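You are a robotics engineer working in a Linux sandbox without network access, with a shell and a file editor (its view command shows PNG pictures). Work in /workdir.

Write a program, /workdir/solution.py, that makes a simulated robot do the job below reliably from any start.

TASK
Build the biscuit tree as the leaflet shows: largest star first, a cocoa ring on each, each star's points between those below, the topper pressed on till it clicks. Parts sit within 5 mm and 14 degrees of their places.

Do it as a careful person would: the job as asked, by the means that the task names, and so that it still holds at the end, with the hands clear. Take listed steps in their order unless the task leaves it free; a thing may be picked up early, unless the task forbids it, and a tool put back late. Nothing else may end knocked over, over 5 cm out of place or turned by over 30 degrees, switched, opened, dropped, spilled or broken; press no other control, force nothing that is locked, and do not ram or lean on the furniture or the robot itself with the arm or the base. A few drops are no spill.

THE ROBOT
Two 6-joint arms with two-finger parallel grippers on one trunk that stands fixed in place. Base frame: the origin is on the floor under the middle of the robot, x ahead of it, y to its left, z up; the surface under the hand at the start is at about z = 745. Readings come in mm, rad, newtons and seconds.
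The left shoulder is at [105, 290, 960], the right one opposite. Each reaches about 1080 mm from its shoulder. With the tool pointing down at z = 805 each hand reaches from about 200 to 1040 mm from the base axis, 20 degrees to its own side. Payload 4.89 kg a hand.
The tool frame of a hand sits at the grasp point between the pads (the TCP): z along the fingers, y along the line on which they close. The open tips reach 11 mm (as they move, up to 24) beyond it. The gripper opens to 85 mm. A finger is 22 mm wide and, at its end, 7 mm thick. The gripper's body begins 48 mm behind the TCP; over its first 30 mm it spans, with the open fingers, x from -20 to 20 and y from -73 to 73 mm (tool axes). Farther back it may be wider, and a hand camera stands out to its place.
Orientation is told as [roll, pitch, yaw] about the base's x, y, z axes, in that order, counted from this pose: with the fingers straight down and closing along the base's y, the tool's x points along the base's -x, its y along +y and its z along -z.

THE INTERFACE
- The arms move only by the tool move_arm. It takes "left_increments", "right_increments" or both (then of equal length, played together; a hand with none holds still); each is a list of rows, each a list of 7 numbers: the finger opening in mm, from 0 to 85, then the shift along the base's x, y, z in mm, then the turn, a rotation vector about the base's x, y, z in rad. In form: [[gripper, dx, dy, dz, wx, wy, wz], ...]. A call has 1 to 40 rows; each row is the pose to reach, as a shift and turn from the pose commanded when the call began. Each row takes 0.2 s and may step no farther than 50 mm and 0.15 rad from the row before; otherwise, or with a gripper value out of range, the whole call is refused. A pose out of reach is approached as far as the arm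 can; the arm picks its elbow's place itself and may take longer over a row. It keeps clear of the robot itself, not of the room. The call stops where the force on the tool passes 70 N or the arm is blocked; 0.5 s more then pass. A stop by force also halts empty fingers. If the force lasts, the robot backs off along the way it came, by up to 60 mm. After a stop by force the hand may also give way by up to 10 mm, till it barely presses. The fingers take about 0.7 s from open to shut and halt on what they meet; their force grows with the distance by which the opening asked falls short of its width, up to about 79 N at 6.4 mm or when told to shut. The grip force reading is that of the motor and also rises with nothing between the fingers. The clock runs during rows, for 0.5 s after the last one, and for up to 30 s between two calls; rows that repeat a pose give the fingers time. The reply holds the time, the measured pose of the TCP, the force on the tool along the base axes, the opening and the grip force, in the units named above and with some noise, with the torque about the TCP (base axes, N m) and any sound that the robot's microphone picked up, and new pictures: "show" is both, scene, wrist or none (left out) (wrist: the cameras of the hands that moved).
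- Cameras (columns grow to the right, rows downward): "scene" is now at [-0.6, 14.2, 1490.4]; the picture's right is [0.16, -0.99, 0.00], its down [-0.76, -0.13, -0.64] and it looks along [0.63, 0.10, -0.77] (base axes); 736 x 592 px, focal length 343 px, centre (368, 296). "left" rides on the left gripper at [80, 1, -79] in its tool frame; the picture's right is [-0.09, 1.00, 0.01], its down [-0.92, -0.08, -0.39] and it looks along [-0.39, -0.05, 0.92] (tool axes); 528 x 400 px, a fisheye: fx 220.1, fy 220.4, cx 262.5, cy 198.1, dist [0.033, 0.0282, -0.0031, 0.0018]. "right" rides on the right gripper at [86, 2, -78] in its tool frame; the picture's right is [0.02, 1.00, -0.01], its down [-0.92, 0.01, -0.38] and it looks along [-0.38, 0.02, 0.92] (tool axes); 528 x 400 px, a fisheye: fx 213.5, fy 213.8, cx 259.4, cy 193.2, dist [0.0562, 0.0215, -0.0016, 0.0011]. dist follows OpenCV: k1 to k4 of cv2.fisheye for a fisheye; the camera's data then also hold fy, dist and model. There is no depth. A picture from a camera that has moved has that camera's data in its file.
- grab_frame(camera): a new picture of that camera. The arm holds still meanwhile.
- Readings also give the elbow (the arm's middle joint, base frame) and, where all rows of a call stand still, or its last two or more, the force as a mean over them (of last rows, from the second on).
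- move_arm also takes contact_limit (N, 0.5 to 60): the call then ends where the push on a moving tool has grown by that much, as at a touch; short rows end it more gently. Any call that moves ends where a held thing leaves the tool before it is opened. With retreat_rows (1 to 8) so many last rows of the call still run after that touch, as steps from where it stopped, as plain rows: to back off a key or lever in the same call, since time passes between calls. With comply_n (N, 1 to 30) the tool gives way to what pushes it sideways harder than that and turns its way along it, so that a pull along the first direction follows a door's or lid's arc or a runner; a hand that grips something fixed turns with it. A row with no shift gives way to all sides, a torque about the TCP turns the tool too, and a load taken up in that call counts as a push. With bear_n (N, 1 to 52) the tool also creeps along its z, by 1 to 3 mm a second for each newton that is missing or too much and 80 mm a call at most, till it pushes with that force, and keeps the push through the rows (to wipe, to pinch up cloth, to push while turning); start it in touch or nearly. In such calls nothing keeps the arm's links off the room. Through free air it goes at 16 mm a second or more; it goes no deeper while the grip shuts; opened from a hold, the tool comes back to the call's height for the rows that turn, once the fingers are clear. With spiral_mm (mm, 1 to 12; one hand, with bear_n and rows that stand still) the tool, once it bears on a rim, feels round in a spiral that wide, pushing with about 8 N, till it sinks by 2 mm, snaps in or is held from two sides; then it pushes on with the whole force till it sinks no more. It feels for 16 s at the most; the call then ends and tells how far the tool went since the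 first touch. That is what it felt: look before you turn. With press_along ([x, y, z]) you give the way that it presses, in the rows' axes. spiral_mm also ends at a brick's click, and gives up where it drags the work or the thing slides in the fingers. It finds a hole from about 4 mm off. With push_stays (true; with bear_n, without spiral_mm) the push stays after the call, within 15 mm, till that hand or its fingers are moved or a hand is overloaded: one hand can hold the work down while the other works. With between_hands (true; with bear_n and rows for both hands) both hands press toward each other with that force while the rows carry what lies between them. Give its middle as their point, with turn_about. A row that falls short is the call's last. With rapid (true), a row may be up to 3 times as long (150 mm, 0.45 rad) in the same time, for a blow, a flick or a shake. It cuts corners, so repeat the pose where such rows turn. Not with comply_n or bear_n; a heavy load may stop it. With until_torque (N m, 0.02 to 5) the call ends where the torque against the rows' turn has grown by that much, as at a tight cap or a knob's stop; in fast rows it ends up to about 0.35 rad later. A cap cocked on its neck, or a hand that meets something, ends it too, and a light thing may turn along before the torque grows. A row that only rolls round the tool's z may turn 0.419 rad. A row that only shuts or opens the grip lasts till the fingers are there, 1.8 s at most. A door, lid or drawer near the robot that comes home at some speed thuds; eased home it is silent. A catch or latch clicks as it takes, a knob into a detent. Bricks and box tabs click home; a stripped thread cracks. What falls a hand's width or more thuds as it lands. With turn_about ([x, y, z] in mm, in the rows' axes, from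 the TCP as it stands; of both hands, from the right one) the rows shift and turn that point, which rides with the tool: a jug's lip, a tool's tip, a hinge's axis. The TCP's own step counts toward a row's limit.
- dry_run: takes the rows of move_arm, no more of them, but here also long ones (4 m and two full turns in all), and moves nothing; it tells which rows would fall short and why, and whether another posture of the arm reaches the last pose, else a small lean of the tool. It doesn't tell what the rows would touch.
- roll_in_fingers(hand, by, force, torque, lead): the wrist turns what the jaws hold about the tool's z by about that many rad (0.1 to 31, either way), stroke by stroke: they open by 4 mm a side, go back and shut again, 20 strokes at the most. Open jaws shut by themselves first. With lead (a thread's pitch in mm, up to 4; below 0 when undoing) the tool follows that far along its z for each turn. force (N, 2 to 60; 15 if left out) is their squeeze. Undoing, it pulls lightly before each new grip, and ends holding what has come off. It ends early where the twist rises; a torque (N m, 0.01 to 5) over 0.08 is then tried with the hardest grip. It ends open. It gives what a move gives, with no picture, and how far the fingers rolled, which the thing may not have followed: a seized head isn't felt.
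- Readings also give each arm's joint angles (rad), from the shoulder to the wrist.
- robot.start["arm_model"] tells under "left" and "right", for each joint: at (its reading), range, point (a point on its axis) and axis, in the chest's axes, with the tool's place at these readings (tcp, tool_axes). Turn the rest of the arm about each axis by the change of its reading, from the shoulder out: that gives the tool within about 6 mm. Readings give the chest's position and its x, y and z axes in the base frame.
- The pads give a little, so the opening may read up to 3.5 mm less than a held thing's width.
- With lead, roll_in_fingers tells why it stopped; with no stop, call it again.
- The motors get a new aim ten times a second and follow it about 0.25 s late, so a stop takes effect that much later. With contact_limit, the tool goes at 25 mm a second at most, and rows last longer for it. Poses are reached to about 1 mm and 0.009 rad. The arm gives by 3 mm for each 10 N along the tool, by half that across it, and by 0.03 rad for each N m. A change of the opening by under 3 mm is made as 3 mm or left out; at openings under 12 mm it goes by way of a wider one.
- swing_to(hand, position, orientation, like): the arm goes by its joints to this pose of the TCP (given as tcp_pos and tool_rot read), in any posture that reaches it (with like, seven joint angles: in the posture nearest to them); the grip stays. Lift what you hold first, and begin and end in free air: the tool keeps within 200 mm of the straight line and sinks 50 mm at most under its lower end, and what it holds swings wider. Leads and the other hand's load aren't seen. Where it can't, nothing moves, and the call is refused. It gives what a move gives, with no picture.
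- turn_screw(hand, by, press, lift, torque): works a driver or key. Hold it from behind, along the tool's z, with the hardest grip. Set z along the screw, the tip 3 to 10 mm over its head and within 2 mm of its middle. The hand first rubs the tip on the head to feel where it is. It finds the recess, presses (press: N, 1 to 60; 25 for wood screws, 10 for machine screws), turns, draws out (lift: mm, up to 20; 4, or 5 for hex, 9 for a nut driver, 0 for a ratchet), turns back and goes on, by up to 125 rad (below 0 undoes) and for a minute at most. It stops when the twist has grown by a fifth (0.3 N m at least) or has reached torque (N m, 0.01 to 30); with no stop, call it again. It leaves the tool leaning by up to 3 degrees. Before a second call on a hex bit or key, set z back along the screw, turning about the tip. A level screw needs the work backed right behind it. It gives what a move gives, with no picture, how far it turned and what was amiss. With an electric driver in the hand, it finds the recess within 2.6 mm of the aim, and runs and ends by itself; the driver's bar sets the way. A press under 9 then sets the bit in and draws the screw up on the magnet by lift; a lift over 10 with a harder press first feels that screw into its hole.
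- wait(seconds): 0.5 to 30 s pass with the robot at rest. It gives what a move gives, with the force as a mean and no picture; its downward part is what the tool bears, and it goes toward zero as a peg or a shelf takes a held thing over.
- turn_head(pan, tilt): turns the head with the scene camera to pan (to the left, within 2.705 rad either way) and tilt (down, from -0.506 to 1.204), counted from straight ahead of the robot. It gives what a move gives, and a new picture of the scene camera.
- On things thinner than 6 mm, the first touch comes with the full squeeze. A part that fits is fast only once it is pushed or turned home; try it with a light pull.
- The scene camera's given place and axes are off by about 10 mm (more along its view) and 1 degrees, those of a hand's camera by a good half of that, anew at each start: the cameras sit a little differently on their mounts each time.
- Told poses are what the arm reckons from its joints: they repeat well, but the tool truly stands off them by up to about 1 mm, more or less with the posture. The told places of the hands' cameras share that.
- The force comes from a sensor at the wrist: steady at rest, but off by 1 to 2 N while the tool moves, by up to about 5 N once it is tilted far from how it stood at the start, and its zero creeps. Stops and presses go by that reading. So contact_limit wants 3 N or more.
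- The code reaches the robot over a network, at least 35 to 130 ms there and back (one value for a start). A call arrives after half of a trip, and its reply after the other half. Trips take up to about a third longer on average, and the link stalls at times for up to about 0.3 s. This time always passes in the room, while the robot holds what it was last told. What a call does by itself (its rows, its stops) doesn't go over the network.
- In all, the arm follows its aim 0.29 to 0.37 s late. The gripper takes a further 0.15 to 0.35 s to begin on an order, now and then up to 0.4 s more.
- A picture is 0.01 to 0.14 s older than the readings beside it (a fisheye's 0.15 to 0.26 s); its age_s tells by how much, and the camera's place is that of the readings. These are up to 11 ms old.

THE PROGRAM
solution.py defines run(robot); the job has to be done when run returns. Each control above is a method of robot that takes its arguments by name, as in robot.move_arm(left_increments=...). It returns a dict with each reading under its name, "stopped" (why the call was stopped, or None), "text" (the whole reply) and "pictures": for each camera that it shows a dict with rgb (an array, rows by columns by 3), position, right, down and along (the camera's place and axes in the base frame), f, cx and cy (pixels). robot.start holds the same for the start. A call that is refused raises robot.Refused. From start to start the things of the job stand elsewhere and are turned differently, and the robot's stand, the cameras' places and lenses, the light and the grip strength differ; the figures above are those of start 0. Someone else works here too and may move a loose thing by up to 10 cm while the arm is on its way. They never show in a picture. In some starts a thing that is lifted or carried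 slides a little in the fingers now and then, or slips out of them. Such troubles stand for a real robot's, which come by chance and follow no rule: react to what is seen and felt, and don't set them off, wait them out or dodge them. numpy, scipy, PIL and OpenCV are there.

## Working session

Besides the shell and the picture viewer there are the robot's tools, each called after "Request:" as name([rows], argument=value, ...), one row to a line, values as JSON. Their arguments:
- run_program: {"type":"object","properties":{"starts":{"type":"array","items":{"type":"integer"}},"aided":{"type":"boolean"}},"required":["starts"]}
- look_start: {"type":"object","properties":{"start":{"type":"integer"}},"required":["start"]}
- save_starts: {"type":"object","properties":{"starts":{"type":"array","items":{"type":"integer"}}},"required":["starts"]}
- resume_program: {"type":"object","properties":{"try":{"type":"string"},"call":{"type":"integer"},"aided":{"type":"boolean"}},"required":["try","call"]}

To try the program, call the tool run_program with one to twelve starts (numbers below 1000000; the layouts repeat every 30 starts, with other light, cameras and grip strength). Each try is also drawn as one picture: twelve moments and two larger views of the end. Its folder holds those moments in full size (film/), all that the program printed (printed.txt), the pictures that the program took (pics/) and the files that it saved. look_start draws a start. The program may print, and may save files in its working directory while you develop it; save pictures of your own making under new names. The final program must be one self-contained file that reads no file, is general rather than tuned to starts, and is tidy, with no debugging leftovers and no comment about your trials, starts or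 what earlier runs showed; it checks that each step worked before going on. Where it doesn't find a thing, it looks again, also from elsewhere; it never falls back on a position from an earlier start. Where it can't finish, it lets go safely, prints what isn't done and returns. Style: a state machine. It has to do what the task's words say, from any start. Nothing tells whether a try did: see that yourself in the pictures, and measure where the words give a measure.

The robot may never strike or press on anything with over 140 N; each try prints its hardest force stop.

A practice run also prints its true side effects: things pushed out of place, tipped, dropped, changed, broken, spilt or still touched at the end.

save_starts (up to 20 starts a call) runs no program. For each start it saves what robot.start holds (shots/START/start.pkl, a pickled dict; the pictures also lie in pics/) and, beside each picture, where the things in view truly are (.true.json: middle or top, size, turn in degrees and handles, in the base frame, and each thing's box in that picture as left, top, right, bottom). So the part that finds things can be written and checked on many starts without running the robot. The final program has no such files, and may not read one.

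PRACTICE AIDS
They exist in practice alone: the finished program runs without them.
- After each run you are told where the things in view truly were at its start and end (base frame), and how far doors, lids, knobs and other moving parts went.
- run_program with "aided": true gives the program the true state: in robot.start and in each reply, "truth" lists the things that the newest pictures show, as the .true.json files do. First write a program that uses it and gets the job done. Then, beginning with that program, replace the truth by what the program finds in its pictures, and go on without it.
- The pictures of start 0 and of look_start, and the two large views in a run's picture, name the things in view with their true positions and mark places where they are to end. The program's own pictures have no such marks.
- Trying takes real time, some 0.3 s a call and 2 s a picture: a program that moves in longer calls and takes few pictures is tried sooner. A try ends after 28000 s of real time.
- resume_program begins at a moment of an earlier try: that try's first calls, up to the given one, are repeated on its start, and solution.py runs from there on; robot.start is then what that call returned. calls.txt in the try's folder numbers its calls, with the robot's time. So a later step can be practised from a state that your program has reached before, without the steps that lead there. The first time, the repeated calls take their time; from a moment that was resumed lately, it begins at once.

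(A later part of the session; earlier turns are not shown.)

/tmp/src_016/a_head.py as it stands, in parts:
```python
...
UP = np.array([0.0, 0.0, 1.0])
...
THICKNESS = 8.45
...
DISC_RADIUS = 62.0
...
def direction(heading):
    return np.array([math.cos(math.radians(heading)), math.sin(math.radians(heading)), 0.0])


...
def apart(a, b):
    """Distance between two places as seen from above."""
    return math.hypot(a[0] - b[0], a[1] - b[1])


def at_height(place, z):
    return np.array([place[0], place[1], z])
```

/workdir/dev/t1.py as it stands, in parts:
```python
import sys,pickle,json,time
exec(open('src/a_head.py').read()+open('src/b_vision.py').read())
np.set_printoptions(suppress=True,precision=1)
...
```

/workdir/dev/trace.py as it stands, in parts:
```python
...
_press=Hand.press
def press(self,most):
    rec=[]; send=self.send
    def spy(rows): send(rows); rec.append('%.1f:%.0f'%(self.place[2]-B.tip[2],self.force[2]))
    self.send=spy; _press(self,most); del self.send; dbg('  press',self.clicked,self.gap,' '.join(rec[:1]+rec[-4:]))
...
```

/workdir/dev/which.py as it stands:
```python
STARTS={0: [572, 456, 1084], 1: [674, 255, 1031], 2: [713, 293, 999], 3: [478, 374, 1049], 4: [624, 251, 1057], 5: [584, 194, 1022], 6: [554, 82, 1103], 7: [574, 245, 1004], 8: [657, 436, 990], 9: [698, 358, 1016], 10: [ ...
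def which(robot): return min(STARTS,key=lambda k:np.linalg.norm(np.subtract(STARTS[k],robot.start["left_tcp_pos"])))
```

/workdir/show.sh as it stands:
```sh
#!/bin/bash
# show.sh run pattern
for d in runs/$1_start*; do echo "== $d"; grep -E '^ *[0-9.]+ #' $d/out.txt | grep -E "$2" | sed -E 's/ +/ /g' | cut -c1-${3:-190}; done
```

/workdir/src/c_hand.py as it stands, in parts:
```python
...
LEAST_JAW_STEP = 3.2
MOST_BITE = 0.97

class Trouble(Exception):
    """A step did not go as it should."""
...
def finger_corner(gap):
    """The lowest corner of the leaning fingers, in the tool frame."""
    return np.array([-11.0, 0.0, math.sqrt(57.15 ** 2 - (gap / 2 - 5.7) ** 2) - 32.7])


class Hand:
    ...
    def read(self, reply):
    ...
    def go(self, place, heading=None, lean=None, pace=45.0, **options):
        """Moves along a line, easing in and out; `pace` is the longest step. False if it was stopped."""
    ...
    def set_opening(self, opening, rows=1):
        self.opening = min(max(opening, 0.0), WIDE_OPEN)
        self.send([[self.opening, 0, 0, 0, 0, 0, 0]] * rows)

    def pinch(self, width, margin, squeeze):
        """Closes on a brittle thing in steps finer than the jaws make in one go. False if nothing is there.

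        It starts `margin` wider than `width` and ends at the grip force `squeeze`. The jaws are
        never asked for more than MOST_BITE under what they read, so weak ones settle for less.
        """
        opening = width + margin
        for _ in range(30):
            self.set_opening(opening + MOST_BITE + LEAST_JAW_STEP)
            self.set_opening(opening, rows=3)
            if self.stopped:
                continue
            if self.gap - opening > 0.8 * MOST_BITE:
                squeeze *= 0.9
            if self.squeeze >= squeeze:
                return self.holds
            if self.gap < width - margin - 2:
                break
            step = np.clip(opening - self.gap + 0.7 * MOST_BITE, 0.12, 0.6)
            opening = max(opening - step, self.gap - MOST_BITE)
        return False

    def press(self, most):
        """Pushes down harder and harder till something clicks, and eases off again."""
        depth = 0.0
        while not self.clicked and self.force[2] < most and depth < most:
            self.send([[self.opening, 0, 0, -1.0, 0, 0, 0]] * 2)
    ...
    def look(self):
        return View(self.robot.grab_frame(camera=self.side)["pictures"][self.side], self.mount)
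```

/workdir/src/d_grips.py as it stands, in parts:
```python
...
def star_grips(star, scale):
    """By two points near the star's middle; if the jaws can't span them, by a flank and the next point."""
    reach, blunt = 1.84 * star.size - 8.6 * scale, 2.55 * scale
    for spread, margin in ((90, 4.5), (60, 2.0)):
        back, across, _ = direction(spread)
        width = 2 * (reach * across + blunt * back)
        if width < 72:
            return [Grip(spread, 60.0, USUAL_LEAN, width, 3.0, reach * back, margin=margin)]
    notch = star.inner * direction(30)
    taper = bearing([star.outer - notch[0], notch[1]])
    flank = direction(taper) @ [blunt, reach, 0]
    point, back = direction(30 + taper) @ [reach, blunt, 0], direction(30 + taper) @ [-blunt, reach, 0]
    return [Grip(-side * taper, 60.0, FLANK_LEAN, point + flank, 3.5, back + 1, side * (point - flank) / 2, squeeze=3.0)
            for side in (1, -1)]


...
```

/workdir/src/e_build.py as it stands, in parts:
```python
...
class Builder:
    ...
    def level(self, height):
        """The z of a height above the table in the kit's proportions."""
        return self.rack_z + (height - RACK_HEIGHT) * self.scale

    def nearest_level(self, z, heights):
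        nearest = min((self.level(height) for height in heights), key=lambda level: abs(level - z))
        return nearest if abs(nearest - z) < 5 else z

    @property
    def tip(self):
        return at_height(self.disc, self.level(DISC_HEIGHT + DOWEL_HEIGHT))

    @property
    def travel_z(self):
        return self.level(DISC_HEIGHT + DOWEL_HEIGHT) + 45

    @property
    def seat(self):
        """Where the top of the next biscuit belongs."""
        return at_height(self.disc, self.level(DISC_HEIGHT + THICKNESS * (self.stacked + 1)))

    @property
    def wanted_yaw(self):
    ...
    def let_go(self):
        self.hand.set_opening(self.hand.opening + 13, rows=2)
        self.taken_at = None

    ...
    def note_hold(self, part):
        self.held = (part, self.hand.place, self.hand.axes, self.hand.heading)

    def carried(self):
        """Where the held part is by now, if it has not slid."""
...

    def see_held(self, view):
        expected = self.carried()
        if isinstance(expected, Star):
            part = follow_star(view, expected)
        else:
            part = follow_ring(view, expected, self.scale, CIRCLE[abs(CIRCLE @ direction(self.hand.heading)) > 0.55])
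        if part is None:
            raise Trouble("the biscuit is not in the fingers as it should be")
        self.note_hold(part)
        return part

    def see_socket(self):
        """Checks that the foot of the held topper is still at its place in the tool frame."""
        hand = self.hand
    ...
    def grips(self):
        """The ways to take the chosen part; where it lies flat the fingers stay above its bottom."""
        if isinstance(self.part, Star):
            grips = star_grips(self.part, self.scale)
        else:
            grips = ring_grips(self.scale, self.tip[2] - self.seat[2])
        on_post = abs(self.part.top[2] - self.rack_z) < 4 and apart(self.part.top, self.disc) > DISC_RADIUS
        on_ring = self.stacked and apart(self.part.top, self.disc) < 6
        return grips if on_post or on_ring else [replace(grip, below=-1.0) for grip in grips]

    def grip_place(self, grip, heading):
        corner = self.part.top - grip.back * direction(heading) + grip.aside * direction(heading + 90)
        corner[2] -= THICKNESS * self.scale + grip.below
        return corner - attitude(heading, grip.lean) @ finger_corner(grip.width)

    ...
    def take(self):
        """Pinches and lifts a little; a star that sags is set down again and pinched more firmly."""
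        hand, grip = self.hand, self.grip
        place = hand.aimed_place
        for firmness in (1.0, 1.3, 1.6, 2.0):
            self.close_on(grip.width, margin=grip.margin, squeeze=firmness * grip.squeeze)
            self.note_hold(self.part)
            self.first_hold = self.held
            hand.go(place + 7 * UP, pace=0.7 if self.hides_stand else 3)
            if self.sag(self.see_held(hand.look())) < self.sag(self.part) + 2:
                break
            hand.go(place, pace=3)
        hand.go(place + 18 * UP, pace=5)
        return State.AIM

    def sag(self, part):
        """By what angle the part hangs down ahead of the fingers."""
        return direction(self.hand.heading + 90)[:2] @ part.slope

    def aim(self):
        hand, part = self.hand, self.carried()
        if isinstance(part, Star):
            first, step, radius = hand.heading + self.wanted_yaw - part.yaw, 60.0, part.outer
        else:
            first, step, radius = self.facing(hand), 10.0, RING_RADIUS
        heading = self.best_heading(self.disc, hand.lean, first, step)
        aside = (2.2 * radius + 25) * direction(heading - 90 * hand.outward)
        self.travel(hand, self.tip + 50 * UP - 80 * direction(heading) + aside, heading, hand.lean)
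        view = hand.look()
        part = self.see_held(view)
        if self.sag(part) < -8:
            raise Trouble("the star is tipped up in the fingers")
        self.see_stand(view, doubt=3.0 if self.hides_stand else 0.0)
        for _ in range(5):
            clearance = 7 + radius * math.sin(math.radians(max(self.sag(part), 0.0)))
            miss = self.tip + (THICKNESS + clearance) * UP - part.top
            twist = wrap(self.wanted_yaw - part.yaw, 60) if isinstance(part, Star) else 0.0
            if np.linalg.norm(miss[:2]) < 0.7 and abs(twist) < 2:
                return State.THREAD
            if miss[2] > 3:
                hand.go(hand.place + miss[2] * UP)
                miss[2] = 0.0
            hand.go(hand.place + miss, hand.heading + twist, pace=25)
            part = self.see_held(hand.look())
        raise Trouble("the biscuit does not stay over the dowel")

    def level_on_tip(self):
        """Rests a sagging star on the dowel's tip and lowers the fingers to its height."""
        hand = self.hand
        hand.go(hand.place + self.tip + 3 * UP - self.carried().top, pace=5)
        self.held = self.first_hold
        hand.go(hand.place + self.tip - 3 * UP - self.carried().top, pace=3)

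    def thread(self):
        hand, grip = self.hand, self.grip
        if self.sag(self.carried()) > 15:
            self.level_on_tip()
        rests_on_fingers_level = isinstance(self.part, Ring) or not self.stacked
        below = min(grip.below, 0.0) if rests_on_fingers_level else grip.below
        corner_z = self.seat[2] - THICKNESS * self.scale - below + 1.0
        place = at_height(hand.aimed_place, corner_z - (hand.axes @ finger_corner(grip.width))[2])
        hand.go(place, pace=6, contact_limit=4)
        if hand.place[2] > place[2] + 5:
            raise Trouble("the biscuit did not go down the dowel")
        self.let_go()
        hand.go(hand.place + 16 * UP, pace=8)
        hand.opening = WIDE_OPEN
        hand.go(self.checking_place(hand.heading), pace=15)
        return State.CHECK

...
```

Request:
run_program(starts=[8,0], aided=true)

```text
start 8: the program ran to its end; ended at 787 s after 451 calls; force stops 0; side effects: none; picture: runs/018_start8/film.png
truly, at the start (base frame, mm): iced star biscuit middle [416.0, 381.0, 781.0], turned 9.0 degrees; cocoa ring biscuit middle [318.0, 558.0, 781.0], turned -89.0 degrees; iced star biscuit middle [543.0, 517.0, 781.0], turned -105.0 degrees; cocoa ring biscuit middle [318.0, 495.0, 781.0], turned -89.0 degrees; iced star biscuit middle [600.0, -47.0, 781.0], turned -58.0 degrees; cocoa ring biscuit middle [319.0, 433.0, 781.0], turned -89.0 degrees; iced star biscuit middle [549.0, 373.0, 781.0], turned -128.0 degrees; cocoa ring biscuit middle [320.0, 327.0, 781.0], turned -89.0 degrees; iced star biscuit middle [412.0, 530.0, 781.0], turned -52.0 degrees; cocoa ring biscuit middle [380.0, -48.0, 781.0], turned -80.0 degrees; iced star biscuit middle [499.0, -152.0, 781.0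], turned -31.0 degrees; cocoa ring biscuit middle [390.0, -106.0, 781.0], turned -80.0 degrees; iced star biscuit middle [478.0, -48.0, 781.0], turned -10.0 degrees; cocoa ring biscuit middle [400.0, -164.0, 781.0], turned -80.0 degrees; iced star biscuit middle [623.0, -155.0, 781.0], turned -3.0 degrees; cocoa ring biscuit middle [410.0, -222.0, 781.0], turned -80.0 degrees
truly, at the end (base frame, mm): iced star biscuit middle [419.0, 380.0, 781.0], turned 11.0 degrees; cocoa ring biscuit middle [319.0, 557.0, 781.0], turned -89.0 degrees; iced star biscuit middle [544.0, 517.0, 781.0], turned -104.0 degrees; cocoa ring biscuit middle [320.0, 495.0, 781.0], turned -89.0 degrees; iced star biscuit middle [600.0, -47.0, 781.0], turned -58.0 degrees; cocoa ring biscuit middle [320.0, 432.0, 781.0], turned -89.0 degrees; iced star biscuit middle [550.0, 373.0, 781.0], turned -128.0 degrees; cocoa ring biscuit middle [322.0, 326.0, 781.0], turned -89.0 degrees; iced star biscuit middle [413.0, 530.0, 781.0], turned -52.0 degrees; cocoa ring biscuit middle [380.0, -48.0, 781.0], turned -80.0 degrees; iced star biscuit middle [499.0, -152.0, 781.0], turned -31.0 degrees; cocoa ring biscuit middle [390.0, -106.0, 781.0], turned -80.0 degrees; iced star biscuit middle [478.0, -48.0, 781.0], turned -10.0 degrees; cocoa ring biscuit middle [400.0, -164.0, 781.0], turned -80.0 degrees; iced star biscuit middle [623.0, -155.0, 781.0], turned -3.0 degrees; cocoa ring biscuit middle [410.0, -222.0, 781.0], turned -80.0 degrees

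start 0: the program ran to its end; ended at 727 s after 423 calls; force stops 0; side effects: none; picture: runs/018_start0/film.png
truly, at the start (base frame, mm): iced star biscuit middle [623.0, 549.0, 787.0], turned -12.0 degrees; cocoa ring biscuit middle [398.0, 566.0, 787.0], turned -83.0 degrees; iced star biscuit middle [513.0, 402.0, 787.0], turned 41.0 degrees; cocoa ring biscuit middle [405.0, 505.0, 787.0], turned -83.0 degrees; iced star biscuit middle [673.0, -102.0, 787.0], turned 55.0 degrees; cocoa ring biscuit middle [412.0, 443.0, 787.0], turned -83.0 degrees; iced star biscuit middle [644.0, 408.0, 787.0], turned -22.0 degrees; cocoa ring biscuit middle [424.0, 339.0, 787.0], turned -83.0 degrees; iced star biscuit middle [494.0, 548.0, 787.0], turned -111.0 degrees; cocoa ring biscuit middle [456.0, -111.0, 787.0], turned -78.0 degrees; iced star biscuit middle [576.0, -209.0, 787.0], turned -179.0 degrees; cocoa ring biscuit middle [468.0, -168.0, 787.0], turned -78.0 degrees; iced star biscuit middle [552.0, -108.0, 787.0], turned -165.0 degrees; cocoa ring biscuit middle [479.0, -224.0, 787.0], turned -78.0 degrees; iced star biscuit middle [699.0, -209.0, 787.0], turned 83.0 degrees; cocoa ring biscuit middle [491.0, -281.0, 787.0], turned -78.0 degrees
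truly, at the end (base frame, mm): iced star biscuit middle [623.0, 547.0, 787.0], turned -10.0 degrees; cocoa ring biscuit middle [398.0, 566.0, 787.0], turned -83.0 degrees; iced star biscuit middle [513.0, 402.0, 787.0], turned 41.0 degrees; cocoa ring biscuit middle [405.0, 505.0, 787.0], turned -83.0 degrees; iced star biscuit middle [673.0, -102.0, 787.0], turned 55.0 degrees; cocoa ring biscuit middle [412.0, 443.0, 787.0], turned -83.0 degrees; iced star biscuit middle [644.0, 408.0, 787.0], turned -22.0 degrees; cocoa ring biscuit middle [424.0, 339.0, 787.0], turned -83.0 degrees; iced star biscuit middle [494.0, 548.0, 787.0], turned -111.0 degrees; cocoa ring biscuit middle [456.0, -111.0, 787.0], turned -78.0 degrees; iced star biscuit middle [576.0, -209.0, 787.0], turned -179.0 degrees; cocoa ring biscuit middle [468.0, -168.0, 787.0], turned -78.0 degrees; iced star biscuit middle [552.0, -108.0, 787.0], turned -165.0 degrees; cocoa ring biscuit middle [479.0, -224.0, 787.0], turned -78.0 degrees; iced star biscuit middle [699.0, -209.0, 787.0], turned 83.0 degrees; cocoa ring biscuit middle [491.0, -281.0, 787.0], turned -78.0 degrees
```

```bash
cd /workdir && ./show.sh 018 'VAR|WEIGHT|!!|located' 520
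```

```text
== runs/018_start0
 62.9 #31 located Star [622.6 548.9 791.4] yaw 18.5 sl [0. 0.] TRUE d=[ 0.4 0.1 -0.1] dyaw=-0 tilt=0
 108.8 #57 WEIGHT -0.8
 157.0 #90 VAR 0 3.5 +1.50/+1.3:0.0 +1.10/+1.3:0.0 +0.70/+1.3:0.1(+1.3:0.0) +0.31/+0.6:2.0>2.0 T7 +0.16/+0.6:0.7 +0.06/+0.6:0.7(+0.6:0.3) -0.04/+0.6:5.2>4.7 T0 +4.51/+4.4:0.1 +4.41/+4.4:0.0 +4.31/+4.4:0.0 +4.21/+4.4:0.1 +4.11/+4.4:0.1 +4.01/+4.4:0.0 +3.91/+4.4:0.1 +3.81/+4.4:0.1(+4.4:0.0) +3.71/+4.4:0.0(+4.4:0.0) +3.61/+3.2:0.0 +3.51/+3.2:0.0 +3.41/+3.2:0.0 +3.31/+3.2:0.1 +3.21/+3.2:0.0 +3.11/+3.2:0.2
 163.6 #95 located Star [622.9 548.9 791.4] yaw 18.5 sl [0. 0.] TRUE d=[ 0.1 0.1 -0.1] dyaw=-1 tilt=0
 267.8 #155 VAR 0 8 +1.50/+1.4:0.0 +1.10/+1.4:0.0 +0.70/+0.7:1.2>1.0 T5 +0.55/+0.7:0.7 +0.45/+0.7:0.0 +0.35/+0.7:0.1 +0.25/+0.7:0.2 +0.15/+0.7:0.0(+0.7:0.3) +0.05/+0.7:3.9>3.9 T0 +0.25/+0.7:2.0>1.4 T5 +0.10/+0.7:0.6(+0.7:0.1) +0.00/+0.7:0.5(+0.7:0.7) -0.10/+0.7:4.7>4.6 T0 +0.10/+0.7:1.8>1.8 T1 +0.30/+0.7:0.8 +0.20/+0.7:0.8(+0.7:0.0) +0.10/+0.7:0.5(+0.7:0.2) +0.00/+0.7:4.4>4.4 T0 +0.20/+0.7:1.2>1.9 T2
 274.2 #160 located Star [622.9 548.1 791.4] yaw 19.0 sl [0. 0.] TRUE d=[ 0.1 -0.1 -0.1] dyaw=0 tilt=0
 391.1 #228 VAR 4 8 +1.50/+1.3:0.0 +1.10/+1.3:0.0 +0.70/+1.3:0.1(+1.3:0.1) +0.30/+0.6:1.3>1.0 T7 +0.15/+0.6:0.0 +0.05/+0.6:0.3(+0.6:0.1) -0.05/+0.6:0.0(+0.6:0.1) -0.15/+0.6:0.3(+0.6:0.2) -0.25/+0.6:4.2>4.5 T0 -0.05/+0.6:2.5>1.8 T0 +0.15/+0.6:0.5 +0.05/+0.6:0.7(+0.6:0.4) -0.05/+0.6:0.1(+0.6:0.3) -0.15/+0.6:0.9(+0.6:0.5) -0.25/+0.6:4.2>4.6 T0 -0.05/+0.6:2.5>1.6 T0 +0.15/+0.6:0.3 +0.05/+0.6:1.0>0.6 T7 -0.10/+0.6:0.2(+0.6:0.0) -0.20/+0.6:0.1(+0.6:0.1) -0.30/+0.6:4.1>4.4 T0
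 397.7 #233 located Star [623. 548.5 791.4] yaw 19.5 sl [0. 0.] TRUE d=[ 0. -0.5 -0.1] dyaw=-1 tilt=0
 507.0 #298 VAR 3 12 +1.50/+2.1:0.1(+2.1:0.0) +1.10/+1.0:0.1 +0.70/+1.0:0.0 +0.30/+0.6:1.9>1.2 T1 +0.50/+0.6:0.8 +0.40/+0.6:0.6 +0.30/+0.6:0.5 +0.20/+0.6:0.4 +0.10/+0.6:0.4 +0.00/+0.6:0.1(+0.6:0.1) -0.10/+0.6:0.0(+0.6:0.0) -0.20/+0.6:0.1(+0.6:0.0) -0.30/+0.6:4.6>3.9 T0 -0.10/+0.6:1.5>1.5 T0 +0.10/+0.6:0.9 +0.00/+0.6:0.5(+0.6:0.5) -0.10/+0.6:0.3(+0.6:0.2) -0.20/+0.6:0.1(+0.6:0.0) -0.30/+0.6:4.3>4.2 T0 -0.10/+0.6:1.6>2.3 T0 +0.10/+0.6:0.6 +0.00/+0.6:0.3(+0.6:0.1)
 518.5 #305 located Star [623.7 548.3 791.4] yaw 20.1 sl [0. 0.] TRUE d=[ 0.3 -0.3 -0.1] dyaw=-0 tilt=0
 625.8 #367 VAR 6.5 17.5 +1.50/+1.3:0.1 +1.10/+1.3:0.0 +0.70/+1.3:0.1(+1.3:0.0) +0.30/+0.2:0.4 -0.10/+0.2:0.1 -0.50/+0.2:4.2>3.5 T0 -0.30/+0.2:2.1>2.0 T0 -0.10/+0.2:0.9 -0.20/+0.2:0.1 -0.30/+0.2:0.4 -0.40/+0.2:4.1>4.5 T0 -0.20/+0.2:1.7>1.9 T1 +0.00/+0.2:0.9 -0.10/+0.2:0.0 -0.20/+0.2:0.4 -0.30/+0.2:0.2 -0.40/+0.2:4.2>3.9 T0 -0.20/+0.6:2.6>2.4 T2 -0.35/+0.6:0.9(+0.6:1.0) -0.40/+0.6:0.4(+0.6:0.7) -0.40/+0.6:3.8>4.4 T0
 637.3 #374 located Star [623.1 547.1 791.4] yaw 19.4 sl [0. 0.] TRUE d=[ 0.9 -0.1 -0.1] dyaw=-0 tilt=0
 721.7 #420 VAR -3 6 +1.50/+1.7:0.0 +1.10/+1.0:0.1 +0.70/+1.0:0.0 +0.30/+1.0:0.0(+1.0:0.1) -0.02/+0.6:4.1>3.8 T0 +0.18/+0.6:1.2>1.8 T7 +0.03/+0.6:1.1>0.6 T7 -0.12/+0.6:0.0(+0.6:0.5) -0.22/+0.6:4.1>5.1 T0 -0.02/+0.6:1.7>1.9 T7 -0.17/+0.6:0.8(+0.6:0.6) -0.27/+0.6:5.0>5.1 T0 -0.07/+0.6:2.1>2.0 T6
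== runs/018_start8
 63.2 #31 located Star [416. 380.9 783.9] yaw 38.6 sl [0. 0.] TRUE d=[-0. 0.1 1.4] dyaw=0 tilt=0
 181.7 #97 VAR 0 3.5 +1.50/+1.8:0.1 +1.10/+1.0:0.1 +0.70/+1.0:0.1 +0.30/+1.0:0.1(+1.0:0.1) -0.00/-0.2:0.1 -0.40/-0.2:0.1 -0.80/-0.8:0.4 -1.20/-0.8:0.0 -1.60/-0.8:3.1>2.6 T6 -1.75/-0.8:0.3(-0.8:0.7) -1.80/-0.8:2.9>2.9 T7 -1.80/-0.8:0.9(-0.8:0.5) -1.80/-0.8:3.2>3.2 T6 -1.80/-0.8:0.4(-0.8:0.8) -1.80/-0.8:3.2>3.7 T7 -1.80/-0.8:0.7(-0.8:0.9) -1.80/-0.8:3.0>3.4 T6 -1.80/-0.8:0.9(-0.8:1.3) -1.80/-0.8:2.7>3.4 T7 -1.80/-0.8:0.0(-0.8:0.6) -1.80/-0.8:3.2>3.5 T5
 189.1 #102 located Star [416.5 380.1 783.9] yaw 39.0 sl [0. 0.] TRUE d=[ 0.5 -0.1 1.4] dyaw=-0 tilt=0
 281.8 #155 WEIGHT 0.0
 302.6 #169 VAR 0 8 +1.50/+1.7:0.0 +1.10/+1.7:0.1(+1.7:0.1) +0.71/+0.6:0.0 +0.31/+0.6:0.0 -0.09/-0.3:0.1 -0.49/-0.3:0.0 -0.89/-0.3:0.0(-0.3:0.1) -1.29/-0.9:1.1>0.9 T6 -1.44/-0.9:0.0(-0.9:0.1) -1.54/-0.9:0.0(-0.9:0.0) -1.64/-0.9:0.1(-0.9:0.1) -1.74/-0.9:0.1(-0.9:0.2) -1.84/-0.9:2.5>2.6 T1 -1.64/-0.9:1.0>1.2 T6 -1.79/-0.9:0.7(-0.9:0.1) -1.89/-0.9:3.1>3.4 T0 +2.51/+2.6:0.1 +2.41/+2.6:0.0 +2.31/+2.6:0.0 +2.21/+2.6:0.0 +2.11/+2.6:0.0 +2.01/+2.6:0.0(+2.6:0.0)
 309.7 #174 located Star [417.6 380.2 783.9] yaw 39.7 sl [0. 0.] TRUE d=[ 0.4 -0.2 1.4] dyaw=0 tilt=0
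 422.4 #240 VAR 4 8 +1.50/+1.5:0.0 +1.10/+1.5:0.0 +0.70/+0.7:0.1 +0.30/+0.7:0.1 -0.10/-0.5:0.1 -0.50/-0.5:0.1 -0.90/-0.5:0.1 -1.30/-0.8:1.4>0.9 T7 -1.45/-0.8:0.1(-0.8:0.1) -1.55/-0.8:0.2(-0.8:0.7) -1.65/-0.8:0.2(-0.8:0.2) -1.75/-0.8:2.8>2.7 T6 -1.90/-0.8:0.5(-0.8:0.8) -1.76/-0.8:0.4(-0.8:0.5) -1.76/-0.8:0.5(-0.8:0.2) -1.76/-0.8:0.0(-0.8:0.1) -1.76/-0.8:0.1(-0.8:0.0) -1.76/-0.8:2.6>2.7 T0 -1.56/-0.8:1.4>1.0 T6 -1.71/-0.8:0.1(-0.8:0.2) -1.76/-0.8:0.3(-0.8:0.0) -1.76/-0.8:0.1(-0.8:0.0)
 429.0 #245 located Star [418. 379.5 783.9] yaw 40.3 sl [0. 0.] TRUE d=[0. 0.5 1.4] dyaw=-0 tilt=0
 542.9 #311 VAR 3 12 +1.50/+1.6:0.0 +1.10/+1.6:0.1(+1.6:0.1) +0.70/+0.5:0.1 +0.30/+0.5:0.1 -0.10/-0.4:0.0 -0.50/-0.4:0.1 -0.90/-0.4:0.1(-0.4:0.1) -1.30/-0.7:1.5>0.8 T8 -1.45/-1.0:0.5 -1.55/-1.0:0.0(-1.0:0.1) -1.65/-1.0:0.1(-1.0:0.1) -1.75/-1.0:2.5>2.5 T7 -1.90/-1.6:0.3 -2.00/-1.6:0.0 -2.10/-1.6:3.0>2.9 T0 -1.90/-1.0:0.6(-1.0:1.0) -1.92/-1.0:0.7(-1.0:0.5) -1.92/-1.0:0.4(-1.0:0.1) -1.92/-1.0:0.0(-1.0:0.1) -1.92/-1.0:0.1(-1.0:0.0) -1.92/-1.6:2.8>2.7 T1 -1.72/-1.6:1.2>0.1 T5
 550.0 #316 located Star [418.3 379.2 783.9] yaw 40.7 sl [0. 0.] TRUE d=[-0.3 0.8 1.4] dyaw=0 tilt=0
 666.0 #383 VAR 6.5 17.5 +1.50/+1.6:0.2 +1.10/+1.6:0.1 +0.70/+0.5:0.0 +0.30/+0.5:0.2 -0.10/+0.5:0.1(+0.5:0.1) -0.49/-0.4:0.0 -0.89/-0.4:0.1 -1.29/-1.0:0.3 -1.69/-1.0:0.1(-1.0:0.0) -1.99/-1.0:0.0(-1.0:0.1) -1.99/-1.0:2.7>1.9 T6 -2.14/-1.6:0.3(-1.6:0.8) -2.24/-1.6:0.1(-1.6:0.4) -2.34/-1.6:2.7>2.8 T0 -2.14/-1.6:1.1>0.7 T6 -2.29/-1.6:0.3(-1.6:0.3) -2.39/-1.6:3.1>2.6 T0 -2.19/-1.6:0.9(-1.6:0.8) -2.29/-1.6:0.3(-1.6:0.5) -2.39/-1.6:2.7>3.3 T0 -2.19/-1.6:0.8(-1.6:1.1) -2.29/-1.6:0.4(-1.6:1.1)
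 672.4 #388 located Star [418.8 380.3 783.9] yaw 41.1 sl [0. 0.] TRUE d=[ 0.2 -0.3 1.4] dyaw=-0 tilt=0
 781.1 #448 VAR -3 6 +1.50/+1.5:0.1 +1.10/+1.5:0.1 +0.70/+0.7:0.1 +0.30/+0.7:0.1 -0.10/-0.5:0.1 -0.50/-0.5:0.0 -0.90/-0.5:0.2 -1.30/-0.8:1.1>1.2 T6 -1.45/-0.8:0.7(-0.8:0.3) -1.55/-0.8:0.7(-0.8:0.3) -1.65/-0.8:3.0>2.6 T7 -1.72/-0.8:0.5(-0.8:0.5) -1.72/-0.8:3.7>3.1 T7 -1.72/-0.8:0.9(-0.8:0.9) -1.72/-0.8:2.9>3.1 T6 -1.72/-0.8:1.0>0.3 T6 -1.72/-0.8:3.8>3.4 T7 -1.72/-0.8:0.7(-0.8:0.4) -1.72/-0.8:3.2>3.5 T6
```

```bash
cd /workdir && cat > dev/ed.py <<'E'
def sub(f,a,b):
    s=open(f).read(); assert s.count(a)==1,(f,a,s.count(a)); open(f,'w').write(s.replace(a,b))
def between(f,a,b,new):
    s=open(f).read(); i=s.index(a); j=s.index(b,i); open(f,'w').write(s[:i]+new+s[j:])
A,H,G,B,V,W='src/a_head.py','src/c_hand.py','src/d_grips.py','src/e_build.py','src/b_vision.py','src/bb_views.py'
E
python3 - <<'E'
exec(open('dev/ed.py').read())
sub(H,"MOST_BITE = 0.97","MOST_BITE = 1.0")
between(H,"        opening = width + margin\n","    def press(",'''        opening = width + margin
        for _ in range(60):
            self.set_opening(opening + MOST_BITE + LEAST_JAW_STEP)
            self.set_opening(opening, rows=3)
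            if self.stopped:
                continue
            bite_left = MOST_BITE - (self.gap - opening)
            if bite_left < 0.25 and self.squeeze > 1.2:
                squeeze *= 0.88
            if self.squeeze >= squeeze:
                return True
            if self.gap < width - margin - 2:
                break
            if bite_left > 0.12:
                opening -= np.clip(bite_left - 0.3, 0.12, 0.6)
            elif self.squeeze < 0.3:
                opening -= 0.02
        return False

''')
sub(G,"point + flank, 3.5, back + 1, side * (point - flank) / 2, squeeze=3.0)","point + flank, 9.0, back - 1, side * (point - flank) / 2, squeeze=3.0)")
between(B,"        on_post = abs(","    def grip_place",'''        on_tree = apart(self.part.top, self.disc) < DISC_RADIUS
        if abs(self.part.top[2] - self.rack_z) < 4 and not on_tree:
            return grips
        room = self.room_below if apart(self.part.top, self.disc) < 6 else -1.0
        return [replace(grip, below=min(grip.below, room)) for grip in grips]

''')
sub(B,'''    @property
    def hides_stand''','''    @property
    def room_below(self):
        """How far the fingers may reach under the next biscuit when it is on the tree."""
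        return THICKNESS - 3 if self.stacked and self.stacked % 2 == 0 else -1.0

    @property
    def hides_stand''')
between(B,"    def thread(self):","        self.let_go()\n        hand.go(hand.place + 16",'''    def thread(self):
        hand, grip = self.hand, self.grip
        if self.sag(self.carried()) > 15:
            self.level_on_tip()
        corner_z = self.seat[2] - THICKNESS * self.scale - min(grip.below - 1, self.room_below)
        place = at_height(hand.aimed_place, corner_z - (hand.axes @ finger_corner(grip.width))[2])
        if isinstance(self.part, Star) and hand.place[2] > place[2] + 45:
            hand.go(hand.aimed_place - (self.carried().top[2] - self.tip[2] + 6) * UP, pace=3, contact_limit=4)
            self.see_held(hand.look())
        arrived = any(hand.go(place, pace=6, contact_limit=4) or hand.place[2] < place[2] + 10 for _ in range(2))
        if not arrived:
            raise Trouble("the biscuit did not go down the dowel")
''')
sub(B,'''        if self.sag(part) < -8:
            raise Trouble("the star is tipped up in the fingers")
''','')
sub(B,'''        self.note_hold(part)
        return part
''','''        self.note_hold(part)
        if self.sag(part) < -9:
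            raise Trouble("the star is tipped up in the fingers")
        return part
''')
sub(B,'''    def sag(self, part):
        """By what angle the part hangs down ahead of the fingers."""
        return direction(self.hand.heading + 90)[:2] @ part.slope

''','')
sub(B,'''    def see_held(self''','''    def sag(self, part):
        """By what angle the part hangs down ahead of the fingers."""
        return direction(self.hand.heading + 90)[:2] @ part.slope

    def see_held(self''')
sub(B,"(1.0, 1.3, 1.6, 2.0)","(1.0, 1.3, 1.5)")
E
./mk.sh dev/hook.py dev/trace.py
```

```text
1468 solution.py
```

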